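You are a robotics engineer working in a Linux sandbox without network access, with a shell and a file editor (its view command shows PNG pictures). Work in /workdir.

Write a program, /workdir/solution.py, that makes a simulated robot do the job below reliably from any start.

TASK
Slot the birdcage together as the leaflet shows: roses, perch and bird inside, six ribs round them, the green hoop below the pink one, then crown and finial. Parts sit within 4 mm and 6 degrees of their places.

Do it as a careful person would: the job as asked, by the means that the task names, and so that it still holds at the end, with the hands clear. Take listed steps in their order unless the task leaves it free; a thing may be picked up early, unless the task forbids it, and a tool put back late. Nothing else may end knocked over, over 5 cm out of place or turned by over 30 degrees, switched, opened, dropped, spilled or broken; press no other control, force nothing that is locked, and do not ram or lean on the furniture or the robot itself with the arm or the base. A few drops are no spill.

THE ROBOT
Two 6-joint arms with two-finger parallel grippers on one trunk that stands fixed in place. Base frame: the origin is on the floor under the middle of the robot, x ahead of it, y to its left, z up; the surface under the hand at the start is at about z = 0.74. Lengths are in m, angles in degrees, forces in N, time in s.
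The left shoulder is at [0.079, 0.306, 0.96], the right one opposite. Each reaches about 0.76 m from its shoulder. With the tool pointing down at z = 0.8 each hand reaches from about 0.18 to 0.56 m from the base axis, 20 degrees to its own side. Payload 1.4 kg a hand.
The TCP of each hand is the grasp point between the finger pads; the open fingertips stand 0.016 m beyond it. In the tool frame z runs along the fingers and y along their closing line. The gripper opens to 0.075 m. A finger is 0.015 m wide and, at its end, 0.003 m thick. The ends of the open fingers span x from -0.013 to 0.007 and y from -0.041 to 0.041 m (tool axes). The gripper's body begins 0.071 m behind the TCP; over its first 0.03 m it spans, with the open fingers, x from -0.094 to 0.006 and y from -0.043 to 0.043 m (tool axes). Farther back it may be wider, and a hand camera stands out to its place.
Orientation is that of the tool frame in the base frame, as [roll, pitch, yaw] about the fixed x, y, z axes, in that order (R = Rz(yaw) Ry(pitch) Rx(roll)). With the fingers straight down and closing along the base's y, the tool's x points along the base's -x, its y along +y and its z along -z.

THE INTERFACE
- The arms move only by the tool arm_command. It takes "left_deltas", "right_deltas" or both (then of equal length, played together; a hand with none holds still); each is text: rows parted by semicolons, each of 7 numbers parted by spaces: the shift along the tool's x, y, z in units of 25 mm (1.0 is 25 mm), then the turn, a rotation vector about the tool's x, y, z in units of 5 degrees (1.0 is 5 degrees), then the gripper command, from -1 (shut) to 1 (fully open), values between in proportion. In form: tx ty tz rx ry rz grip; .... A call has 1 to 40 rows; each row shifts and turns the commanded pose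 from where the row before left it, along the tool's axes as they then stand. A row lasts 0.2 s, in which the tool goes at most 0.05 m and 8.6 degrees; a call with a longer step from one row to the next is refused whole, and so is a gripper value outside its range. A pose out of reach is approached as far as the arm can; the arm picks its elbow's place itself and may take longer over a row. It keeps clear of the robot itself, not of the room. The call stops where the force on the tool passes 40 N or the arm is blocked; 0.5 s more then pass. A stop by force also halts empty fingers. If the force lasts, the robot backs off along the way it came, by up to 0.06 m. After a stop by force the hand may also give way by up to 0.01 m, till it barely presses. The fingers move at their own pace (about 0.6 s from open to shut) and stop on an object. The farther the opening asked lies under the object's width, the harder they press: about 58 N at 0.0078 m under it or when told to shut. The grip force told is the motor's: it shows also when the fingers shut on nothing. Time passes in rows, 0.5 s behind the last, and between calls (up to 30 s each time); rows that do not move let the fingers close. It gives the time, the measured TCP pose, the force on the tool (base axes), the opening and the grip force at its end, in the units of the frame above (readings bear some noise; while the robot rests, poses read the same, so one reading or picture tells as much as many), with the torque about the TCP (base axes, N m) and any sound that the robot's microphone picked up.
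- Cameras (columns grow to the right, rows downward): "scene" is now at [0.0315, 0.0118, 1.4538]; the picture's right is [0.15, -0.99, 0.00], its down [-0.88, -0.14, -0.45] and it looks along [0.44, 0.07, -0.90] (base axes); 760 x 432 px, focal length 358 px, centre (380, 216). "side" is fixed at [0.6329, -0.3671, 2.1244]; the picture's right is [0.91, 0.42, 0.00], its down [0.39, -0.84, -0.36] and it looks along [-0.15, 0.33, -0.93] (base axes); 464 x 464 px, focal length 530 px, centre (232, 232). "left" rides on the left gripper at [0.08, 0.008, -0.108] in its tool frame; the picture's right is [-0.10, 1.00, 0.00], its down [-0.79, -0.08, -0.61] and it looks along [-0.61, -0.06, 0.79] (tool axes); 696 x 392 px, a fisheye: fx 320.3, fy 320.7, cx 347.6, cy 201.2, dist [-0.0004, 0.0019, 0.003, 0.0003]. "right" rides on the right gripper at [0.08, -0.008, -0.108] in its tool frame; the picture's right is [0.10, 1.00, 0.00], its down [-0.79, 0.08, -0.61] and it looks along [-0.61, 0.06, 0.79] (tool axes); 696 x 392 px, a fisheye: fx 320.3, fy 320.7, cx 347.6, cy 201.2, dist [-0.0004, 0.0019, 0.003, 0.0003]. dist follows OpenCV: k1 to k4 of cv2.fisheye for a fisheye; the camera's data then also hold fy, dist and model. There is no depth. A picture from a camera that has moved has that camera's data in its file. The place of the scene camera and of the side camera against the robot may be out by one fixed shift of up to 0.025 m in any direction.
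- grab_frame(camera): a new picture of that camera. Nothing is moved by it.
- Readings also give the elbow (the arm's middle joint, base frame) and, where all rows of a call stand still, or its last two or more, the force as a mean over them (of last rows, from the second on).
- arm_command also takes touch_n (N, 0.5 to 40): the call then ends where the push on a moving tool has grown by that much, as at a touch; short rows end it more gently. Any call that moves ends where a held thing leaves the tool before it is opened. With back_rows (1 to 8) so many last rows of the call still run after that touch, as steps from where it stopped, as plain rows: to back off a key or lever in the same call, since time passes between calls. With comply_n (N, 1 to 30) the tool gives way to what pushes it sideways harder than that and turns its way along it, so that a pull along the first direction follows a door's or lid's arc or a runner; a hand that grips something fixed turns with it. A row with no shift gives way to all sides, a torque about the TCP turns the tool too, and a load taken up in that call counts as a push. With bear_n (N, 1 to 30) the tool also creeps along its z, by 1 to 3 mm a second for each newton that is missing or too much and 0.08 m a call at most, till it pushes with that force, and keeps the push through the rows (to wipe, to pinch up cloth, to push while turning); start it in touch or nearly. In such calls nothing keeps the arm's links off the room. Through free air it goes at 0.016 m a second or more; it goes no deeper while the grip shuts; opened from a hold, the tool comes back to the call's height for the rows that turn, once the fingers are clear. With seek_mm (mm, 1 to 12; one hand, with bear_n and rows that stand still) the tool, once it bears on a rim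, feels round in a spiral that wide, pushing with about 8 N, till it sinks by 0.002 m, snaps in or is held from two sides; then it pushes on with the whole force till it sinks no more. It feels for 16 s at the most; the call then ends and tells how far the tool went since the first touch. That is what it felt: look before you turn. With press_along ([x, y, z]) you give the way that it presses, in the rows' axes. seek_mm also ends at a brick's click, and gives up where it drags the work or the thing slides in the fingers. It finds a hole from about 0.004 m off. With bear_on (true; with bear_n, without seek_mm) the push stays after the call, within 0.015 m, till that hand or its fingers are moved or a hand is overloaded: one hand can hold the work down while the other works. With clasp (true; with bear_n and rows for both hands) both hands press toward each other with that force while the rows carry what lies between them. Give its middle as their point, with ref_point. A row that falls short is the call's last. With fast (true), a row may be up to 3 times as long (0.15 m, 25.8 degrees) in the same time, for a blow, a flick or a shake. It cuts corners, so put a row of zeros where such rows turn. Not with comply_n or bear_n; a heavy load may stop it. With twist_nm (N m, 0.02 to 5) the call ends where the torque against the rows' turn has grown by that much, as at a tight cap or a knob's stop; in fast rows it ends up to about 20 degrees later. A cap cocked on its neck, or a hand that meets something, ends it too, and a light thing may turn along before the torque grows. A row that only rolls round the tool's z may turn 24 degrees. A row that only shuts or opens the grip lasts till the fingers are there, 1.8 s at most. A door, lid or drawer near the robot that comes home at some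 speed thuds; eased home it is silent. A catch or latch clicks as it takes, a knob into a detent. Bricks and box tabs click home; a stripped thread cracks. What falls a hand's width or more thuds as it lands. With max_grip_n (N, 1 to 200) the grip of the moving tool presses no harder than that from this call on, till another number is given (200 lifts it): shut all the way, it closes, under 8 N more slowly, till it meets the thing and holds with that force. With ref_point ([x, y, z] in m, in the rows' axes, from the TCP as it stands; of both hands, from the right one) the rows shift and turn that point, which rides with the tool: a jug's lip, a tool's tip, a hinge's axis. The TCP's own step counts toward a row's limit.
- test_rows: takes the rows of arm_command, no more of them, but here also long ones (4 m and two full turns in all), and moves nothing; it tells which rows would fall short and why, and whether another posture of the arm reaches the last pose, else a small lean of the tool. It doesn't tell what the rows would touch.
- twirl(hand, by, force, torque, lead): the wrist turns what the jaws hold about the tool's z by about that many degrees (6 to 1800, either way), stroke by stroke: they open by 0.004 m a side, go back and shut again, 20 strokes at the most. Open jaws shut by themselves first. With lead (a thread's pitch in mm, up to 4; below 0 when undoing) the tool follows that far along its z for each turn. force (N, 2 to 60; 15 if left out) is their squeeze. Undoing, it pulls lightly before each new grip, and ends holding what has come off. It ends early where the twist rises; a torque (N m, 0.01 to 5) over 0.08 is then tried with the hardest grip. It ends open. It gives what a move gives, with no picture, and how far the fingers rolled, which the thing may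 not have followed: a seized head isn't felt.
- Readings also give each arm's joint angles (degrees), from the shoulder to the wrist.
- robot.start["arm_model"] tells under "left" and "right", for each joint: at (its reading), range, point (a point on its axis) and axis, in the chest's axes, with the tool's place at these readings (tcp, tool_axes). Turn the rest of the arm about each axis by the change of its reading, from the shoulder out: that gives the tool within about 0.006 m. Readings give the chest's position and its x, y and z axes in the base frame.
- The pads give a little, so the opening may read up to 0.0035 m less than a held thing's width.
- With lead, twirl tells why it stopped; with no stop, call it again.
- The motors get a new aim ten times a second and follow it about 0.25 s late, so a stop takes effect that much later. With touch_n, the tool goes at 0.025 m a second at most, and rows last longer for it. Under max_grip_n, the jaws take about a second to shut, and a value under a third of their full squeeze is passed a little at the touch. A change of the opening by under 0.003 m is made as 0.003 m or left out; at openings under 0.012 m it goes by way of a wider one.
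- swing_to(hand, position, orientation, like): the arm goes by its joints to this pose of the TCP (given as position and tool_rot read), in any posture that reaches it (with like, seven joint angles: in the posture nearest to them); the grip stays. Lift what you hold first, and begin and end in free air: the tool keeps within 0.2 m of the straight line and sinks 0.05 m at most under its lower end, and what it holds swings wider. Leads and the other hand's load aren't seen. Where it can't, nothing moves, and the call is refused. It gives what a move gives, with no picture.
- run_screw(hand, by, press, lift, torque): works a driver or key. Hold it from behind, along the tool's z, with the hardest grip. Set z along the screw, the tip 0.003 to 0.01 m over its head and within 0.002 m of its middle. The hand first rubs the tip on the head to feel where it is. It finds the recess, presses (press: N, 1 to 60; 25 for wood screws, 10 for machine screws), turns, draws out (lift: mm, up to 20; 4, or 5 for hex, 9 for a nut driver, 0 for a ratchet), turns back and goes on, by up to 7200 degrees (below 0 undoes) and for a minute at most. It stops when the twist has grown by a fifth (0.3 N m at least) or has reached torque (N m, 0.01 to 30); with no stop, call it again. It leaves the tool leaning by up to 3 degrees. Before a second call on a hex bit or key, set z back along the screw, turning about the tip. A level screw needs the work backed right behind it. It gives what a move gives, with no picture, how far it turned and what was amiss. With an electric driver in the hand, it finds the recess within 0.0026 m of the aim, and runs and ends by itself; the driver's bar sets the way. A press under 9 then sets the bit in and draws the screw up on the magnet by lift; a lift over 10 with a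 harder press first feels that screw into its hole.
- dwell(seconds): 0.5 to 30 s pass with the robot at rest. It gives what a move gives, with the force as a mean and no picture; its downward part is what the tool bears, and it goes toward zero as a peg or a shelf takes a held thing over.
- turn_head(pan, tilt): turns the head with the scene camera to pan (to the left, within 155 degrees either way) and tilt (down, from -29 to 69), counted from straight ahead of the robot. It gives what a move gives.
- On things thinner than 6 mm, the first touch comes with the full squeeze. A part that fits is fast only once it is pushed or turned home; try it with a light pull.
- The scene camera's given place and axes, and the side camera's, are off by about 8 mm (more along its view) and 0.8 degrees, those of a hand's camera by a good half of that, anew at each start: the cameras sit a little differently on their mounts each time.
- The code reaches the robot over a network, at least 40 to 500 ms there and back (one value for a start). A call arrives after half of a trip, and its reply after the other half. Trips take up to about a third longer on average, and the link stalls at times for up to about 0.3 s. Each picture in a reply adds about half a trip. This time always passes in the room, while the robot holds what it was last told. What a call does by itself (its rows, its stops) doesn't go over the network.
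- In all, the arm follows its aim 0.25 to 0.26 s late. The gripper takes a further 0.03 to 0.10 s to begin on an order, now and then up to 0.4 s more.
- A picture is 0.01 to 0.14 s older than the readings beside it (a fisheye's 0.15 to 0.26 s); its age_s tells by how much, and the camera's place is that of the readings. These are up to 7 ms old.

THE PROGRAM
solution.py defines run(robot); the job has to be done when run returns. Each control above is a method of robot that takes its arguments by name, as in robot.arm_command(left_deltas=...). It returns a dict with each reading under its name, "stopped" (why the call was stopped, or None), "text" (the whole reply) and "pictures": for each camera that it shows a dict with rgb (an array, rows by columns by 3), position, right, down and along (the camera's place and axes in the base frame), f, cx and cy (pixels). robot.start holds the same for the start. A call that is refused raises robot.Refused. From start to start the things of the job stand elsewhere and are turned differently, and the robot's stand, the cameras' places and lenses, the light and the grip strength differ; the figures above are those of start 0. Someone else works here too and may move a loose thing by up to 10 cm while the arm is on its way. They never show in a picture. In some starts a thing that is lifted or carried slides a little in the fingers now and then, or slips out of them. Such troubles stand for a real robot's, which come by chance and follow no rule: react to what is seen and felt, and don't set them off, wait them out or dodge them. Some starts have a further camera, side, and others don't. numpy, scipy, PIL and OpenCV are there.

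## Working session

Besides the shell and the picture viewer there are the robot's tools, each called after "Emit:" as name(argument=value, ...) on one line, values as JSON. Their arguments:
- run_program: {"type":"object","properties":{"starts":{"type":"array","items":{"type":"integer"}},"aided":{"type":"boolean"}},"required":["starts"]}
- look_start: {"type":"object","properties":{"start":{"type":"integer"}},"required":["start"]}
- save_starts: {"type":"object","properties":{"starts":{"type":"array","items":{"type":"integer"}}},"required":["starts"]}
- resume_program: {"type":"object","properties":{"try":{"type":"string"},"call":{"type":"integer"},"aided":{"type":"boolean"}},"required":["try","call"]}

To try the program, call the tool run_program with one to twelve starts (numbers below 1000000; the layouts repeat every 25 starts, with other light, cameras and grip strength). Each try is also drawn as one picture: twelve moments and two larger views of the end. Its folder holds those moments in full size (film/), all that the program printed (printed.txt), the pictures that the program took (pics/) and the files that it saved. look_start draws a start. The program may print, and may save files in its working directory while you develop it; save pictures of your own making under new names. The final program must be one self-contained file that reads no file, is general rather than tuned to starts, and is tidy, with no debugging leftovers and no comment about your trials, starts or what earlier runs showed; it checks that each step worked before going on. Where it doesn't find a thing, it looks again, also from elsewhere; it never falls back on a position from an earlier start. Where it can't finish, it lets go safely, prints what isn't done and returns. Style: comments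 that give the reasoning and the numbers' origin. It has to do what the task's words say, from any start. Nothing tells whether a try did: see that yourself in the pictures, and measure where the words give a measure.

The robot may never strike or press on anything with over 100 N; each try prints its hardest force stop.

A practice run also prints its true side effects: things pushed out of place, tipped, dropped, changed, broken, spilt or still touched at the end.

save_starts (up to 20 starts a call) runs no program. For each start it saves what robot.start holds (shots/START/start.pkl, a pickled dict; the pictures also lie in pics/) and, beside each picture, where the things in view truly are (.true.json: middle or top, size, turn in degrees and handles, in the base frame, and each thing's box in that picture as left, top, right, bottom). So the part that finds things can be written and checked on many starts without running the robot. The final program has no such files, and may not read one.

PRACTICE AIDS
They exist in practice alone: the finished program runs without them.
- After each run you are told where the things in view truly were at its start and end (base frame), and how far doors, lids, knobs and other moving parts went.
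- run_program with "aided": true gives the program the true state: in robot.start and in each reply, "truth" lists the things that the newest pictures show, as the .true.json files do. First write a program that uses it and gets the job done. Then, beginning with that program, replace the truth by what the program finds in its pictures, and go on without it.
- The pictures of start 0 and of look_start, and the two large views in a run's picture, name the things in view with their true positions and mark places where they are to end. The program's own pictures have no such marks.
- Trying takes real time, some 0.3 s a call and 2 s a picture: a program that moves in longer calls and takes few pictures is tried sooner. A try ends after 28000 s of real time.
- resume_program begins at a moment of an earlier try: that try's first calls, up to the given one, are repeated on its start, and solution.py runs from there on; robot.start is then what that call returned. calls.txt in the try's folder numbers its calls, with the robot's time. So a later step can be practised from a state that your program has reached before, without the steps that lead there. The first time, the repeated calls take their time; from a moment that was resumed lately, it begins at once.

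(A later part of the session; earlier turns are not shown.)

```bash
cd /workdir; cat src/h_rig.py src/i_grasps.py
```

```text
# ----------------------------------------------------------------------------------------------
# The robot, seen from the board: true poses go in and come out, rows and readings stay in here.
# ----------------------------------------------------------------------------------------------

class Trouble(Exception):
    """A step did not work out; the caller looks again and tries anew."""


class Rig:
    def __init__(self, robot):
        self.robot, self.reply = robot, robot.start
        first = {name: View(robot.start["pictures"][name]) for name in ("scene", *HANDS)}
        self.white = dict.fromkeys(first, np.float32([180, 180, 180]))
        self.mount, self.finger_views = dict(MOUNT), {hand: [] for hand in HANDS}
        self.board, places = find_board(first.values()), []
        for name, view in first.items():
            self._balance(name, view)
            view.T = inverse(self.board) @ view.told
            fit = locate_camera(view, spread_of(20, 2.5))
            if fit.support > 0.62:
                places.append(step_between(self.board, view.told @ inverse(fit.T)) * [1, 1, 0, 0, 0, 1])
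        self.board = nudged(self.board, np.median(places or [np.zeros(6)], 0))
        self.error = {hand: ArmError(hand, self.reading(hand)) for hand in HANDS}
        self.aim = {hand: self.reading(hand) for hand in HANDS}     # where the rows are thought to have sent the tool
        self.asked = dict.fromkeys(HANDS, WIDEST)                   # the opening that the rows ask for
        self.first_views = [self._from_hand(hand, first[hand], ()) for hand in HANDS] + [self._from_head(first["scene"], ())]

    def reading(self, hand):
        R = Rotation.from_euler("xyz", self.reply[hand + "_tool_rot"], degrees=True).as_matrix()
        return pose(R, np.array(self.reply[hand + "_position"]) * 1000)

    def opening(self, hand):
        return self.reply[hand + "_grip_width"] * 1000

    def tool(self, hand):
        return inverse(self.board) @ self.error[hand].true_pose(self.reading(hand))[0]

    def balls(self, hand):
        centres, radii = arm_balls(hand, self.board, self.tool(hand)[None], self.opening(hand))
        return centres[0], radii

    def look(self, camera, things=()):
        """A new picture, located against the board. things are what may hide the board's marks."""
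        view = View(self.robot.grab_frame(camera=camera)["pictures"][camera])
        return self._from_hand(camera, view, things) if camera in HANDS else self._from_head(view, things)

    def _balance(self, camera, view):
        white = white_of(view)
        self.white[camera] = self.white[camera] if white is None else white
        view.balanced = view.rgb / self.white[camera]

    def _mark_arms(self, view, hands):
        view.screens = [(gripper_solid(round(self.opening(hand))), self.tool(hand)) for hand in HANDS]
        centres, radii = map(np.concatenate, zip(*map(self.balls, hands)))
        view.arms = centres[radii > 20], radii[radii > 20] + 5

    def _from_head(self, view, things):
        self._balance("scene", view)
        self._mark_arms(view, HANDS)
        view.T = inverse(self.board) @ view.told
        fit = locate_camera(view, spread_of(20, 2.5), things)
        view.T, view.located = fit.T, fit.support > LOCATED
        return view

    def _from_hand(self, hand, view, things):
        """Finds where a hand's picture was taken from, and learns the arm's error from that."""
        self._balance(hand, view)
        view.opening = self.opening(hand)
        if len(self.finger_views[hand]) < 4 and self.asked[hand] > 30:
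            self.finger_views[hand].append(view)
            self.mount[hand] = find_mount(hand, self.finger_views[hand])[0]

        def expect():
            self._mark_arms(view, [OTHER[hand]])
            view.tool = self.tool(hand)
            view.T = view.tool @ self.mount[hand]

        expect()
        covariance = spread_turned(self.error[hand].true_pose(self.reading(hand))[1], self.board[:3, :3].T)
        # The second, wider try is for a board that has been nudged.
        for leeway in (spread_of(2, 0.3), spread_of(12, 1.5)):
            fit = locate_camera(view, 2 * spread_at(covariance, (view.T - view.tool)[:3, 3]) + leeway, things)
            view.located = fit.support > LOCATED and fit.count > 80
            if view.located:
                found = fit.T @ inverse(self.mount[hand])
                noise = spread_at(0.3 * fit.covariance, (found - fit.T)[:3, 3]) + spread_of(0.1, 0.03)
                self._learn(hand, found, noise, np.sqrt(np.trace((covariance + noise)[:2, :2])))
                expect()
                break
        return view

    def _learn(self, hand, found, noise, doubt):
        """What the arm's own error can't account for is put down to the board, which lies loose on the table."""
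        expected = self.tool(hand)
        surprise = step_between(found, expected)
        if np.linalg.norm(surprise[:2]) > 3 + 3 * doubt:
            self.board = self.board @ nudged(np.eye(4), surprise * [1, 1, 0, 0, 0, 1], found[:3, 3])
        self.error[hand].learn(self.reading(hand), self.board @ found, spread_turned(noise, self.board[:3, :3]))

    def send(self, hand, aims, pace=40.0, opening=None, pressing=False, **options):
        """Plays rows through these poses, which are readings, at pace mm a row; then sets the jaws to opening.

        Returns why the robot stopped, or None."""
        def size(A, B):
            change = step_between(A, B)
            return max(np.linalg.norm(change[:3]) / pace, np.linalg.norm(change[3:]) / min(8.0, pace / 3))

        stops = [self.aim[hand]]
        for aim, after in zip(aims, [*aims[1:], None]):
            if after is None or size(stops[-1], after) > 1:
                change, count = step_between(stops[-1], aim), int(size(stops[-1], aim)) + 1
                stops += [nudged(stops[-1], change * k / count) for k in range(1, count + 1)]
        rows = [(B, inverse(A) @ B, self.asked[hand]) for A, B in zip(stops, stops[1:])]
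        if opening is not None and (opening != self.asked[hand] or not rows):
            rows.append((stops[-1], np.eye(4), opening))
        for first in range(0, len(rows), 40):
            part = rows[first:first + 40]
            text = "; ".join("%.4f " * 6 % (*S[:3, 3] / 25, *turn_of(S[:3, :3]) / 5) + "%.3f" % (2 * jaws / WIDEST - 1)
                             for _, S, jaws in part)
            self.reply = self.robot.arm_command(**{hand + "_deltas": text}, **options)
            stopped, read, error = self.reply["stopped"], self.reading(hand), self.error[hand]
            if stopped:
                self.aim[hand] = read
                error.moved_to(read)
                return stopped
            for aim, _, _ in part[:-1]:
                if abs(joints_for(hand, aim)[0][0] - error.last_joints[0]) > 0.5:
                    error.moved_to(aim)
            error.moved_to(read)
            self.aim[hand], _, self.asked[hand] = part[-1]
            if not pressing:
                # A free tool comes to rest a millimetre off its aim, now here, now there; a larger miss means
                # that the aim wasn't where it was thought to be.
                miss = step_between(self.aim[hand], read)
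                self.aim[hand] = nudged(self.aim[hand], miss * (1.0 if np.abs(miss).max() > 3 else 0.6))
        return None

    def follow(self, hand, way, **options):
        return self.send(hand, [self.error[hand].reading_for(self.board @ T) for T in way], **options)

    def move(self, hand, goal, pace=12.0, **options):
        return self.follow(hand, straight(self.tool(hand), goal), pace=pace, **options)

    def shift(self, hand, by, pace=12.0, **options):
        """A straight move from the present aim, so that nothing but this shift is asked of the joints."""
        return self.send(hand, [shifted(self.aim[hand], self.board[:3, :3] @ by)], pace=pace, **options)

    def settle(self, hand, goal, within, point=np.zeros(3), tries=3):
        """Sends the tool to goal again till a point that rides with it is within so many mm, height counting half."""
        for _ in range(tries):
            if np.linalg.norm((carry(goal, point) - carry(self.tool(hand), point)) * [1, 1, 0.5]) < within:
                return
            if self.move(hand, goal):
                raise Trouble("the %s hand was stopped" % hand)

    def set_jaws(self, hand, opening):
        return self.send(hand, [], opening=opening, pressing=True)
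# ----------------------------------------------------------------------------------------------
# Grasps, and where each part belongs
# ----------------------------------------------------------------------------------------------

# G is the tool's pose in the part's frame. cost ranks them: 0 for a firm, plain hold, 2 for a makeshift.
Grasp = collections.namedtuple("Grasp", "G width cost")
SPARE = 18              # the jaws open by so much more than the part is wide, where there is room


def fan(centre, closing, width, cost=0.0, depths=(7,), both_ways=True, step=15):
    """All grasps that close along one line, the fingers coming from any side. depth: the line's z in the tool."""
    closing = unit(closing)
    first = unit(np.cross(closing, Z if abs(closing[2]) < 0.9 else X))
    grasps = []
    for y in (closing, -closing)[:1 + both_ways]:
        for angle, depth in itertools.product(range(0, 360, step), depths):
            z = turn(y * angle) @ first
            x = np.cross(y, z)
            # The pad's middle lies further back in x the further up the finger it is.
            grasps.append(Grasp(pose(np.c_[x, y, z], np.array(centre) - depth * z + 0.3 * (14 - depth) * x), width,
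                                cost + 0.15 * max(depth - 7, 0)))
    return grasps


def off_a_top(grasps, up, underside):
    """For a flat part that lies on the mat: these grasps raised till the fingertips end 1 mm over its underside."""
    raised = []
    for G, width, cost in grasps:
        if G[:3, 2] @ up < -0.6:
            lowest = (carry(G, [[FINGER_FRONT, 0, 16], [FINGER[0, 1], 0, 16]]) @ up).min()
            raised.append(Grasp(shifted(G, up * (underside + 1 - lowest)), width, cost + 1))
    return raised


def rib_grasps():
    """By its faces at various heights, or, less firmly, by its edges. The lower, the nearer the hold is to the tab."""
    grasps = [g for r, z, cost in ((63, 22, 0.5), (60.5, 50, 0), (59, 75, 0), (55.5, 100, 0.2), (52.5, 120, 1), (24, 149, 2.5))
              for g in fan([r - SLOT_RADIUS, 0, z], Y, RIB_THICKNESS, cost, depths=(3, 9))]
    for r, z, width in ((63.2, 22, 18), (60, 58, 12.5), (59, 75, 14)):
        edges = fan([r - SLOT_RADIUS, 0, z], X, width, 1.5)
        grasps += edges + off_a_top(edges, Y, -RIB_THICKNESS / 2) + off_a_top(edges, -Y, -RIB_THICKNESS / 2)
    return grasps


def hoop_grasps(inner):
    return fan([-inner - 26, 0, 3], Y, 14, depths=(10, 13), step=5)


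def without_clashes(kind, grasps):
    """Those grasps whose open fingers come in clear of the part itself, and that shut on nothing wider."""
    tree, kept = cKDTree(SOLIDS[kind].skin(1.5)), []
    for grasp in grasps:
        gaps = []
        for opening, back in ((grasp.width + 4, 0), (grasp.width + SPARE, 15), (grasp.width + SPARE, 35)):
            centres, radii = gripper_balls(round(opening))
            gaps.append(tree.query(carry(grasp.G, centres - Z * back), distance_upper_bound=50)[0] - radii)
            gaps.append(gaps[-1][centres[:, 2] < -70] - 4)          # the body keeps further off than the fingers
        if np.concatenate(gaps).min() > 0:
            kept.append(grasp)
    return kept


# A round part's twins stand in for the grasps that close the other way round.
GRASPS = {kind: without_clashes(kind, grasps) for kind, grasps in {
    "rose": fan(Z * 15.5, Y, 27, depths=(5, 9), both_ways=False, step=10),
    "perch": (fan(Z * 46.5, Y, 16, depths=(7, 11), both_ways=False, step=10)
              + fan(Z * 24, Y, 14, 1.0, depths=(7, 11), both_ways=False, step=10)
              + fan(Z * 20.5, Z, 61, 3.0, depths=(10,), step=360)),                 # end to end
    "finial": fan(Z * 15, Y, 16, depths=(7, 11), both_ways=False, step=10),
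    "crown": fan(Z * 6.5, Y, 55, depths=(10, 13), both_ways=False, step=10),
    "bird": (fan([-1, 0, 15], Y, 22, depths=(7, 11))                                # across the wings
             + fan(Z * -3, X, 12, 1.0, depths=(9, 13))                              # by the peg and its collar
             + fan([-22, 0, 16.5], [0.42, 0, 0.91], 3, 2.5, depths=(9, 13))         # by the tail
             + [g for yaw in (50, 70, 110, 130) for g in fan([13.5, 0, 27], heading(yaw), 14, 1.5, depths=(11,))]),
    "rib": rib_grasps(),
    "green hoop": hoop_grasps(GREEN_INNER),
    "pink hoop": hoop_grasps(PINK_INNER),
}.items()}

ROUND = ("rose", "perch", "finial", "crown")


def twins(kind):
    """The turns that leave a part looking the same."""
    step = 15 if kind in ROUND else 180 if "hoop" in kind else 360
    return np.array([pose(turn(Z * a)) for a in range(0, 360, step)])


def in_slot(angle):
    return pose(turn(Z * angle), heading(angle) * SLOT_RADIUS + Z * FLOOR_TOP)


def over_floor(height, yaw=0.0):
    return pose(turn(Z * yaw), Z * (FLOOR_TOP + height))


# The leaflet's order. The far ribs go in first, while the near side is still open to reach through. The hoops lie on
# the ribs' two ledges with their tabs front and back, the crown on the ribs' shoulders; the bird looks to the right.
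PLACES = ([("rose", pose(p=heading(angle) * ROSE_RADIUS + Z * FLOOR_TOP)) for angle in (60, -60, 180)]
          + [("perch", over_floor(0)), ("bird", over_floor(51, -70))]
          + [("rib", in_slot(angle)) for angle in (30, -30, -90, -150, 150, 90)]
          + [("green hoop", over_floor(35)), ("pink hoop", over_floor(87)), ("crown", over_floor(155)),
             ("finial", over_floor(176))])
IN_RACK = [pose(turn(Z * 180), [-14.3, 145 + 46 * k, RACK_TOP]) for k in range(6)]
ON_RAILS = {"green hoop": pose(p=[10, -187, 8]), "pink hoop": pose(p=[10, -366, 8])}

# How far above its place a part first has to fit (a peg's length; for the green hoop the upper ledge, for the pink one
# where the ribs' arcs begin), and how far above it the part is free to move sideways.
ENTRY = {"rose": 8, "perch": 10, "bird": 8, "rib": 18, "green hoop": 52, "pink hoop": 24, "crown": 10, "finial": 8}
FREE = {"rose": 20, "perch": 22, "bird": 18, "rib": 28, "green hoop": 145, "pink hoop": 93, "crown": 22, "finial": 18}
STAND_OFF = 35          # the hand comes in, and backs off, by this much

# away is the direction from the tool's pose to its stand-off: back along the fingers, or else straight up.
Stance = collections.namedtuple("Stance", "cost hand grasp tool opening away")


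def moved(poses, by):
    poses = np.array(poses)
    poses[..., :3, 3] += by
    return poses


def backed(poses):
    return moved(poses, -STAND_OFF * poses[..., :3, 2])


def stand_off(stance):
    return shifted(stance.tool, STAND_OFF * stance.away)


def stances(room, hand, kind, T, lift, grasps, margin=1.0):
    """The ways in which a hand can hold a part that is at T, open there, back off, and go up by lift; best first.

    Plans are made with a margin of 1; less is asked of a hold that is already taken, or where there is no other way."""
    tools = (T @ twins(kind))[:, None] @ np.array([g.G for g in grasps])
    which, tools = np.tile(np.arange(len(grasps)), len(tools)), tools.reshape(-1, 4, 4)
    reach = np.minimum(*(joints_for(hand, room.board @ poses)[1] for poses in (tools, moved(tools, Z * lift))))
    left = reach > 7 * margin
    left[left] = room.roughly_clear(tools[left], 2 * margin)
    widths, itself, found = np.array([g.width for g in grasps])[which], cKDTree(carry(T, SOLIDS[kind].skin())), []

    def sieve(those, gaps, by, jaws):
        gaps = np.minimum(gaps, room.clearance(hand, moved(tools[those], by), jaws))
        return those[gaps > 2.5 * margin], gaps[gaps > 2.5 * margin]

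    for width in set(widths):
        rest, least = np.nonzero(left & (widths == width))[0], 30.0
        for up, jaws in ((0, width + 6), (lift / 2, width), (lift, width)):
            rest, least = sieve(rest, least, up * Z, jaws)
        for spare, upward in itertools.product((SPARE, 10, 6), (False, True)):
            away, opening = np.where(upward, Z, -tools[:, :3, 2]), min(width + spare, WIDEST)
            use = left[rest] & (joints_for(hand, room.board @ moved(tools[rest], STAND_OFF * away[rest]))[1] > 5 * margin)
            those, gaps = rest[use], least[use]
            for back in (0, 15, STAND_OFF):
                those, gaps = sieve(those, gaps, back * away[those], opening)
                if upward and back:
                    centres, radii = gripper_balls(round(opening))
                    apart = itself.query(place_all(moved(tools[those], back * Z), centres), distance_upper_bound=40)[0] - radii
                    those, gaps = those[apart.min(1) > 1.5], gaps[apart.min(1) > 1.5]
            for k, gap in zip(those, gaps):
                left[k], grasp = False, grasps[which[k]]
                cost = grasp.cost / 2 + (SPARE - spare) ** 2 / 45 + 0.2 * upward + 6 / gap + 25 / min(reach[k], 35)
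                found.append(Stance(cost, hand, grasp, tools[k], opening, away[k]))
    return sorted(found, key=lambda s: s.cost)


def best_of_each(stances_):
    """The cheapest stance for each hand and grasp, from a list that is sorted by cost."""
    best = {}
    for stance in stances_:
        best.setdefault((stance.hand, id(stance.grasp)), stance)
    return best
```

```bash
cd /workdir; cat src/j_find.py src/k_plan.py
```

```text
# ----------------------------------------------------------------------------------------------
# Finding loose parts: patches of a part's colour, then every way that it can lie, then its outline
# ----------------------------------------------------------------------------------------------

MAIN_COLOUR = {"rose": "rose", "perch": "gold", "bird": "blue", "rib": "white", "green hoop": "green",
               "pink hoop": "pink", "crown": "gold", "finial": "white"}

# The turns in which each shape comes to rest on a level top. The bird's round body lets it roll a long way over.
RESTS = {"rose": [Y * 0, Y * 61, Y * 145], "perch": [Y * 91, Y * 180], "finial": [Y * 0, Y * 90], "crown": [Y * 0, Y * 180],
         "bird": [X * side * roll for side in (-1, 1) for roll in (76, 90, 105, 120, 135)] + [Y * -46, Y * -160],
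         "rib": [X * -90, X * 90], "green hoop": [Y * 0], "pink hoop": [Y * 0]}
PEG_DEPTH = {"rose": 8, "perch": 10, "bird": 8, "finial": 8}

Sighting = collections.namedtuple("Sighting", "score T covariance")
CONVINCING = 0.62       # a part in plain view scores 0.7 to 0.9, a patch that only has its colour under 0.6


def evidence(view, pixels, colours, known, depth=0.0):
    """For each colour, from 0 to 1: how far these pixels show it rather than what is known to be there.

    Where something known stands nearer than depth, or an arm is in the way, nothing can be told: 0.4."""
    eye, rays, rgb = view.T[:3, 3], view.rays(pixels), sample(view.balanced, pixels)
    ground = view.on_level(pixels, 0)
    expected = np.where(in_box(ground, MAT), COLOUR_NAMES.index("mat"), COLOUR_NAMES.index("wood"))
    nearest = np.full(len(rays), np.inf)
    for solid, T in [*known, *view.screens]:
        distance, colour = solid.cast(T, eye, rays)
        expected, nearest = np.where(distance < nearest, colour, expected), np.minimum(distance, nearest)
    blind = (nearest < depth) | ~view.shows(pixels) | behind_balls(eye, rays, np.inf, view.arms)
    usual = likeness(rgb, expected)
    return [np.where(blind, 0.4, (likeness(rgb, c) + 0.04) / (likeness(rgb, c) + usual + 0.16)) for c in colours]


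def patches(view, kind, known):
    """The middles of the patches on the table that have a part's colour and about its size, largest first."""
    solid, colour = SOLIDS[kind], COLOUR_NAMES.index(MAIN_COLOUR[kind])
    v, u = np.nonzero(likeness(cv2.GaussianBlur(view.balanced, (0, 0), 0.8), colour) > 0.4)
    ground = view.on_level(np.c_[u, v], 10)
    keep = in_box(ground, (-400, LEAFLET_FRONT, -650, 650))
    keep[keep] = evidence(view, np.c_[u, v][keep], [colour], known)[0] > 0.6
    mask = np.zeros((view.height, view.width), np.uint8)
    mask[v[keep], u[keep]] = 1
    mask = cv2.morphologyEx(cv2.morphologyEx(mask, cv2.MORPH_OPEN, np.ones((2, 2))), cv2.MORPH_CLOSE, np.ones((5, 5)))
    _, _, stats, middles = cv2.connectedComponentsWithStats(mask)
    mm = np.linalg.norm(view.on_level(middles[1:], 10) - view.T[:3, 3], axis=1) / view.f[0]
    share = stats[1:, 4] * mm ** 2 / (len(solid.skin()) * 2.5 ** 2 / 5)       # a shape shows about a fifth of its skin
    fits = (share > 0.15) & (share < 6) & (mm < 2.6) & (stats[1:, 4] > 12)
    return middles[1:][fits][np.argsort(-share[fits])]


def rest_poses(kind, view, pixel):
    """Every way in which a part can lie with its middle seen at this pixel, and whether the ground there is level."""
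    solid, eye, ray = SOLIDS[kind], view.T[:3, 3], view.rays(pixel)
    large, level = solid.radius > 50, 0.0
    for _ in range(2):
        spot = view.on_level(pixel, level + (3 if large else 12))
        around = support_under(spot + solid.radius * np.outer([0.3, 0.6, 0.9], heading(np.arange(0, 360, 10))).reshape(-1, 3))
        level = np.percentile(around, 96 if large else 50)
    poses = []
    for rest in RESTS[kind]:
        standing = kind in ROUND and rest[1] % 180 == 0
        height = -((solid.all_corners - solid.middle) @ turn(rest)[2]).min()
        middle = eye + ray * (level + height - eye[2]) / ray[2]
        for yaw in range(0, 1 if standing else 180 if "hoop" in kind else 360, 6 if large else 15):
            R = turn(Z * yaw) @ turn(rest)
            poses.append(pose(R, middle - R @ solid.middle))
    return np.array(poses), np.ptp(around) == 0


def in_holes(kind, view, pixel):
    """The poses of a part that stands with its peg in one of the strip's holes and is seen at this pixel."""
    holes = [hole for hole in STRIP_HOLES if kind in PEG_DEPTH
             and np.linalg.norm(view.on_level(pixel, STRIP_TOP + SOLIDS[kind].middle[2]) - hole - SOLIDS[kind].middle) < 14]
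    return [pose(turn(Z * yaw), hole) for hole in holes for yaw in range(0, 1 if kind in ROUND else 360, 15)]


class Cutout:
    """The evidence round one pixel on a coarse raster, against which a part's filled outline is scored."""

    def __init__(self, view, kind, pixel, known):
        self.view, self.solid, self.pixel = view, SOLIDS[kind], pixel
        distance = np.linalg.norm(view.on_level(pixel, 10) - view.T[:3, 3])
        cell = 2.0 if self.solid.radius > 50 else 1.2                          # mm
        self.step, self.half = cell * view.f[0] / distance, int(1.3 * self.solid.radius / cell) + 5
        self.slack, self.weight = int(0.6 * self.solid.radius / cell), 1 / distance
        grid = np.mgrid[-self.half - self.slack:self.half + self.slack + 1, -self.half - self.slack:self.half + self.slack + 1]
        self.main = COLOUR_NAMES.index(MAIN_COLOUR[kind])
        self.colours = sorted(set(self.solid.colours))
        maps = evidence(view, pixel + self.step * grid[::-1].reshape(2, -1).T, self.colours, known, distance - 25)
        self.maps = {c: m.reshape(grid[0].shape).astype(np.float32) for c, m in zip(self.colours, maps)}

    def score(self, T, slide=True):
        """How well the part at T covers the evidence, 0 to 1, and T slid along the ground to where it does so best."""
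        solid, size = self.solid, 2 * self.half + 1
        spots = (self.view.pixels(carry(T, solid.all_corners)) - self.pixel) / self.step + self.half
        pieces = np.split(np.int32(spots * 8), np.cumsum([len(c) for c in solid.corners])[:-1])
        label = np.zeros((size, size), np.uint8)
        for k in np.argsort(-np.linalg.norm(carry(T, solid.middles) - self.view.T[:3, 3], axis=1)):
            cv2.fillConvexPoly(label, cv2.convexHull(pieces[k]), int(solid.colours[k]) + 1, shift=3)
        rim = (cv2.dilate(label, np.ones((7, 7), np.uint8)) > 0) & (label == 0)
        i = j = self.slack
        if slide:
            stencil = np.float32(label == self.main + 1) - 0.5 * np.float32(rim)
            j, i = cv2.minMaxLoc(cv2.matchTemplate(self.maps[self.main], stencil, cv2.TM_CCORR))[3]
        maps = {c: m[i:i + size, j:j + size] for c, m in self.maps.items()}
        # The small pieces of another colour tell which way a part points, so they count double.
        weights = {c: (label == c + 1) * (1 if c == self.main else 2) for c in self.colours}
        score = (sum(np.sum(weights[c] * maps[c]) for c in self.colours)
                 / (sum(map(np.sum, weights.values())) + np.sum(np.maximum(maps[self.main][rim] - 0.3, 0)) + 1))
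        height = carry(T, solid.middle)[2]
        there = self.view.on_level(self.pixel + self.step * np.array([[j - self.slack, i - self.slack], [0, 0]]), height)
        return score, shifted(T, there[0] - there[1])


def about_middle(solid, T, mm, degrees):
    """A covariance given about a part's middle, told about its origin."""
    return spread_at(spread_of(mm, degrees), -T[:3, :3] @ solid.middle)


def seen_by(views, point):
    return [view for view in views if unhidden(view, point[None], view.screens, 25)[0]]


def sight_at(views, kind, pixel, known, hunches=()):
    """The likeliest pose of a part at a pixel of the first view, judged in all. hunches: poses it is thought to have."""
    solid, view = SOLIDS[kind], views[0]
    cutout, (poses, level) = Cutout(view, kind, pixel, known), rest_poses(kind, view, pixel)
    trials = [(*cutout.score(T), 0.5 if level else 3.0) for T in poses]
    trials += [(*cutout.score(T, False), 0.3) for T in in_holes(kind, view, pixel)]
    trials = [t for t in sorted(trials, key=lambda t: -t[0])[:24] if t[0] > 0.3]
    if not trials and not hunches:
        return Sighting(0.0, None, None)
    middle = carry(hunches[0] if hunches else trials[0][1], solid.middle)
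    others = [Cutout(v, kind, v.pixels(middle), known) for v in seen_by(views[1:], middle)[:2]]

    def joint(score, T):
        return np.average([score] + [c.score(T, False)[0] for c in others], weights=[c.weight for c in (cutout, *others)])

    chosen = []
    for _, T, give in sorted(trials, key=lambda t: -joint(*t[:2])):
        if len(chosen) < 4 and all(difference(kind, T, U)[1] > 25 or g != give for U, g in chosen):
            chosen.append((T, give))
    found = []
    for T, give in [*chosen, *((T, 1.0) for T in hunches)]:
        tip = 8 if kind == "bird" or give > 1 else 2.5
        fit = fit_solid(solid, T, about_middle(solid, T, [3, 3, give], [tip, tip, 8]),
                        [c.view for c in (cutout, *others)], known, tries=500)
        found.append(Sighting((fit.support + joint(cutout.score(fit.T, False)[0], fit.T)) / 2, fit.T, fit.covariance))
    return max(found, key=lambda s: s.score)


def sightings(views, kind, known, wanted):
    """Up to so many parts of a kind that the views show and that aren't among the known things."""
    spots = [(np.linalg.norm(view.on_level(pixel, 10) - view.T[:3, 3]), k, pixel)
             for k, view in enumerate(views) for pixel in patches(view, kind, known)[:6]]
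    found = []
    for _, k, pixel in sorted(spots, key=lambda s: s[0]):
        middles = [carry(s.T, SOLIDS[kind].middle) for s in found]
        if any(np.linalg.norm(views[k].on_level(pixel, m[2]) - m) < SOLIDS[kind].radius for m in middles):
            continue
        sighting = sight_at([views[k], *views[:k], *views[k + 1:]], kind, pixel, known)
        if sighting.score > CONVINCING and all(difference(kind, sighting.T, s.T)[0] > 15 for s in found):
            found.append(sighting)
        if sum(s.score > CONVINCING + 0.15 for s in found) >= wanted:
            break
    return sorted(found, key=lambda s: -s.score)[:wanted]


def difference(kind, A, B):
    """How many mm and degrees lie between two poses of a part, not counting turns that leave it the same."""
    middle = SOLIDS[kind].middle
    apart = np.linalg.norm(carry(A, middle) - carry(B, middle))
    if kind in ROUND:
        return apart, angle_between(A[:3, 2], B[:3, 2])
    return apart, min(np.linalg.norm(step_between(A, B @ twin)[3:]) for twin in twins(kind))
# ----------------------------------------------------------------------------------------------
# Planning. A part goes to its place in the hand that picks it up if one grasp serves at both ends;
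# else it changes hands in the air, or is set down where, and turned as, it can be taken better.
# ----------------------------------------------------------------------------------------------

PICK_LIFT = 30
SIGHT = np.array([-0.33, 0, 0.94])        # in the tool: the camera's best line of sight, clear of the fingertips

Meeting = collections.namedtuple("Meeting", "cost hold giver_tool taker")
Relay = collections.namedtuple("Relay", "cost hold stance")


def either_hand(room, kind, T, lift, grasps, margin=1.0):
    return sorted((s for hand in HANDS for s in stances(room, hand, kind, T, lift, grasps, margin)), key=lambda s: s.cost)


def direct_pick(picks, placings):
    """The cheapest pick whose hand and grasp also serve at the place, as (cost, pick), or None."""
    best = best_of_each(placings)
    pairs = [(pick.cost + best[key].cost, pick) for key, pick in best_of_each(picks).items() if key in best]
    return min(pairs, key=lambda pair: pair[0], default=None)


@functools.lru_cache(2)
def giving_poses(hand):
    """Easy poses in the space that both arms share (base frame), with a cost that keeps the part low over the table."""
    turns = [tool_turn(*angles) for angles in itertools.product(range(-180, 180, 20), (15, 35, 55, 75), range(-90, 91, 30))]
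    spots = np.array(list(itertools.product((290, 345, 400), range(-160, 161, 80), (830, 870, 920, 980))), float)
    poses = np.tile(np.eye(4), (len(spots), len(turns), 1, 1))
    poses[..., :3, :3], poses[..., :3, 3] = turns, spots[:, None]
    poses = poses.reshape(-1, 4, 4)
    reach = np.minimum(*(joints_for(hand, T)[1] for T in (poses, backed(poses))))
    poses, reach = poses[reach > 15], reach[reach > 15]
    return poses, 25 / np.minimum(reach, 35) + (poses[:, 2, 3] - 830) / 100 + (400 - poses[:, 0, 3]) / 150


def gap_between_grippers(relative, widths):
    """The least gap while the taker comes in open and shuts, and the giver opens. relative: taker in giver."""
    gap = np.inf
    for giver, taker, back in ((SPARE, 0, 0), (0, SPARE, 0), (0, SPARE, 18), (0, 0, 0), (SPARE, 0, -18)):
        (a, r), (b, s) = (gripper_balls(round(min(w + spare, WIDEST))) for w, spare in zip(widths, (giver, taker)))
        gap = min(gap, (cdist(a + Z * min(back, 0), carry(relative, b - Z * max(back, 0))) - r[:, None] - s).min())
        if gap < 4:
            break
    return gap


def find_meeting(room, kind, holds, takings):
    """The best way to pass a part from one of the holds to one of the takings of the other hand, or None."""
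    solid, turns = SOLIDS[kind], twins(kind)[::3 if kind in ROUND else 1]
    pairs = [(hold.cost + taking.cost, hold, taking, inverse(hold.grasp.G) @ twin @ taking.grasp.G)
             for hold in best_of_each(holds).values() for taking in best_of_each(takings).values()
             if hold.hand != taking.hand for twin in turns]
    # Two grippers can't come from nearly the same side; and the further apart they hold, the safer.
    pairs = sorted((p for p in pairs if p[3][2, 2] < 0.6), key=lambda p: p[0] + 30 / (10 + np.linalg.norm(p[3][:3, 3])))
    givers, found, tried = {}, [], 0
    for cost, hold, taking, relative in pairs[:3000]:
        gap = gap_between_grippers(relative, (hold.grasp.width, taking.grasp.width))
        if gap < 4:
            continue
        if hold.hand not in givers:
            poses, costs = giving_poses(hold.hand)
            poses = inverse(room.board) @ poses
            clear = room.roughly_clear(poses, 20)
            givers[hold.hand] = poses[clear], costs[clear]
        poses, costs = givers[hold.hand]
        takers = poses @ relative
        reach = np.minimum(*(joints_for(taking.hand, room.board @ T)[1] for T in (takers, backed(takers))))
        those = np.nonzero(reach > 12)[0]
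        those = those[room.roughly_clear(takers[those], 20) & room.roughly_clear(backed(takers[those]), 15)]
        # The taker's camera should have the mat behind the part, and not the bright wall.
        costs = cost + 15 / min(gap, 25) + costs + 25 / np.clip(reach, 1, 35) + 1.5 * (takers[:, 2, :3] @ SIGHT + 1)
        opening, load = min(taking.grasp.width + SPARE, WIDEST), (solid, inverse(hold.grasp.G))
        for k in those[np.argsort(costs[those])[:12]]:
            (a, r), (b, s) = (arm_balls(hand, room.board, T[None], WIDEST) for hand, T in ((hold.hand, poses[k]), (taking.hand, takers[k])))
            arms_apart = (cdist(a[0, r > 25], b[0, s > 25]) - r[r > 25, None] - s[s > 25]).min() > 20
            if (arms_apart and room.clearance(hold.hand, np.array([poses[k], backed(poses[k])]), 40, load).min() > 18
                    and room.clearance(taking.hand, np.array([takers[k], backed(takers[k])]), opening).min() > 15):
                found.append(Meeting(costs[k], hold, poses[k], taking._replace(tool=takers[k], opening=opening, away=-takers[k, :3, 2])))
                break
        tried += 1
        if len(found) >= 8 or tried > (40 if found else 200):
            break
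    return min(found, key=lambda m: m.cost, default=None)


def go_betweens(kind, held, placings):
    """Holds of the other hand that leave room both for the present hold and for one that serves at the place."""
    def go_together(a, b):
        relatives = inverse(a.G) @ twins(kind)[::3 if kind in ROUND else 1] @ b.G
        return any(T[2, 2] < 0 and gap_between_grippers(T, (a.width, b.width)) > 6 for T in relatives)

    onward = [s.grasp for s in best_of_each(placings).values() if s.hand == held.hand][:6]
    return [Stance(g.cost / 2, OTHER[held.hand], g, None, None, None) for g in GRASPS[kind]
            if go_together(held.grasp, g) and any(go_together(g, last) for last in onward)]


def free_spots(room, kind):
    """Places on the bare mat with room round them, those midway between the arms first, no two close together."""
    radius = min(SOLIDS[kind].radius, 35)
    spots = np.array([(x, y, 0.0) for x in range(-190, 121, 15) for y in range(-400, 401, 15)])
    spots = spots[in_box(spots, MAT, -radius - 8)]
    space = room.tree.query(spots)[0] - radius
    base = carry(room.board, spots)
    cost = np.hypot((base[:, 0] - 400) / 120, base[:, 1] / 200) + 15 / np.clip(space, 1, 40)
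    chosen = []
    for k in np.argsort(cost):
        if space[k] > 8 and all(np.linalg.norm(spots[k] - spot) > 70 for spot in chosen):
            chosen.append(spots[k])
    return chosen[:7]


def find_relay(room, kind, holds, placings, rests, margin=1.0):
    """The best way to set a part down, from one of the holds and in one of the rests, to be taken straight to its place."""
    solid, found = SOLIDS[kind], []
    holds, placing_grasps = best_of_each(holds), list({id(s.grasp): s.grasp for s in placings}.values())[:16]
    for number, spot in enumerate(free_spots(room, kind)):
        for rest in rests:
            for yaw in range(0, 1 if kind in ROUND and abs(rest[2, 2]) > 0.99 else 360, 30):
                R = turn(Z * yaw) @ rest
                T = pose(R, spot - (R @ solid.middle) * [1, 1, 0] - Z * (solid.all_corners @ R[2]).min())
                onward = direct_pick(either_hand(room, kind, T, PICK_LIFT, placing_grasps), placings)
                for hand in {hand for hand, _ in holds} if onward else ():
                    grasps = [hold.grasp for hold in holds.values() if hold.hand == hand][:8]
                    for stance in stances(room, hand, kind, T, PICK_LIFT, grasps, margin)[:20]:
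                        hold = holds[hand, id(stance.grasp)]
                        found.append(Relay(hold.cost + stance.cost + onward[0] + 0.2 * number, hold, stance))
        if found:
            break
    return min(found, key=lambda r: r.cost, default=None)


def find_put_down(room, hand, kind, P, opening):
    """The stance that brings a held part lowest onto a free spot of the mat, however it then tips over, or None."""
    solid, found = SOLIDS[kind], []
    turns = np.array([tool_turn(*angles) for angles in itertools.product(range(-180, 180, 20), range(0, 81, 10), range(-90, 91, 30))])
    corners, middle = place_all(np.array([pose(R) for R in turns]), carry(P, solid.all_corners)), turns @ carry(P, solid.middle)
    lowest = corners[..., 2].min(1)
    for number, spot in enumerate(free_spots(room, kind)):
        tools = np.tile(np.eye(4), (len(turns), 1, 1))
        tools[:, :3, :3], tools[:, :3, 3] = turns, spot - np.c_[middle[:, :2], lowest]
        those = np.nonzero(np.minimum(*(joints_for(hand, room.board @ T)[1] for T in (tools, backed(tools)))) > 7)[0]
        those = those[room.roughly_clear(tools[those], 3)]
        costs = (middle[:, 2] - lowest) / 10 + turns[:, 2, 2] + 0.3 * number
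        those = those[np.argsort(costs[those])[:60]]
        those = those[np.minimum(room.clearance(hand, tools[those], opening, (solid, P)),
                                 room.clearance(hand, backed(tools[those]), opening)) > 2]
        found += [Stance(costs[k], hand, None, tools[k], opening, -turns[k, :, 2]) for k in those[:1]]
    return min(found, key=lambda s: s.cost, default=None)


def levelled(kind, T):
    """A round part's pose with its free spin chosen so that its y is level, and stood up straight if it nearly is."""
    axis = T[:3, 2]
    if kind not in ROUND:
        return T
    if abs(axis[2]) > np.cos(np.radians(5)):
        R = turn(Y * (0 if axis[2] > 0 else 180))
    else:
        y = unit(np.cross(Z, axis))
        R = np.c_[np.cross(y, axis), y, axis]
    return pose(R, carry(T, SOLIDS[kind].middle) - R @ SOLIDS[kind].middle)


def vantages(room, hand, now, points, screens, balls, across=None, distances=(170, 220, 270, 330, 400)):
    """Tool poses from which a hand's camera sees these points past screens and balls, best first.

    With across, a direction from which another camera looks, the best ones look at right angles to that."""
    turns = np.array([tool_turn(*angles) for angles in itertools.product(range(-180, 180, 15), range(0, 61, 12))])
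    poses, costs, middle = [], [], points.mean(0)
    for distance, aside in itertools.product(distances, (0, -0.4, 0.4)):
        sight = turns @ unit(SIGHT + Y * aside)
        T = np.tile(np.eye(4), (len(turns), 1, 1))
        T[:, :3, :3], T[:, :3, 3] = turns, middle - distance * sight - turns @ MOUNT[hand][:3, 3]
        cost = distance / 100 + abs(aside) + np.abs(angle_between(sight, -Z) - (30 if across is None else 55)) / 30
        poses.append(T), costs.append(cost + (0 if across is None else 3 * (sight @ unit(across)) ** 2))
    poses, costs = np.concatenate(poses), np.concatenate(costs)
    joints, reach = joints_for(hand, room.board @ poses)
    costs += np.abs(joints - joints_for(hand, room.board @ now)[0]).max(1) / 100
    those = np.nonzero(reach > 8)[0]
    those = those[room.roughly_clear(poses[those], 22)]
    those = those[np.argsort(costs[those])[:150]]
    those = those[room.clearance(hand, poses[those], 50) > 20][:40]
    for k in those:
        costs[k] += 4 * (1 - in_sight(carry(poses[k], MOUNT[hand][:3, 3]), points, screens, balls).mean())
    return poses[those[np.argsort(costs[those])]]
```

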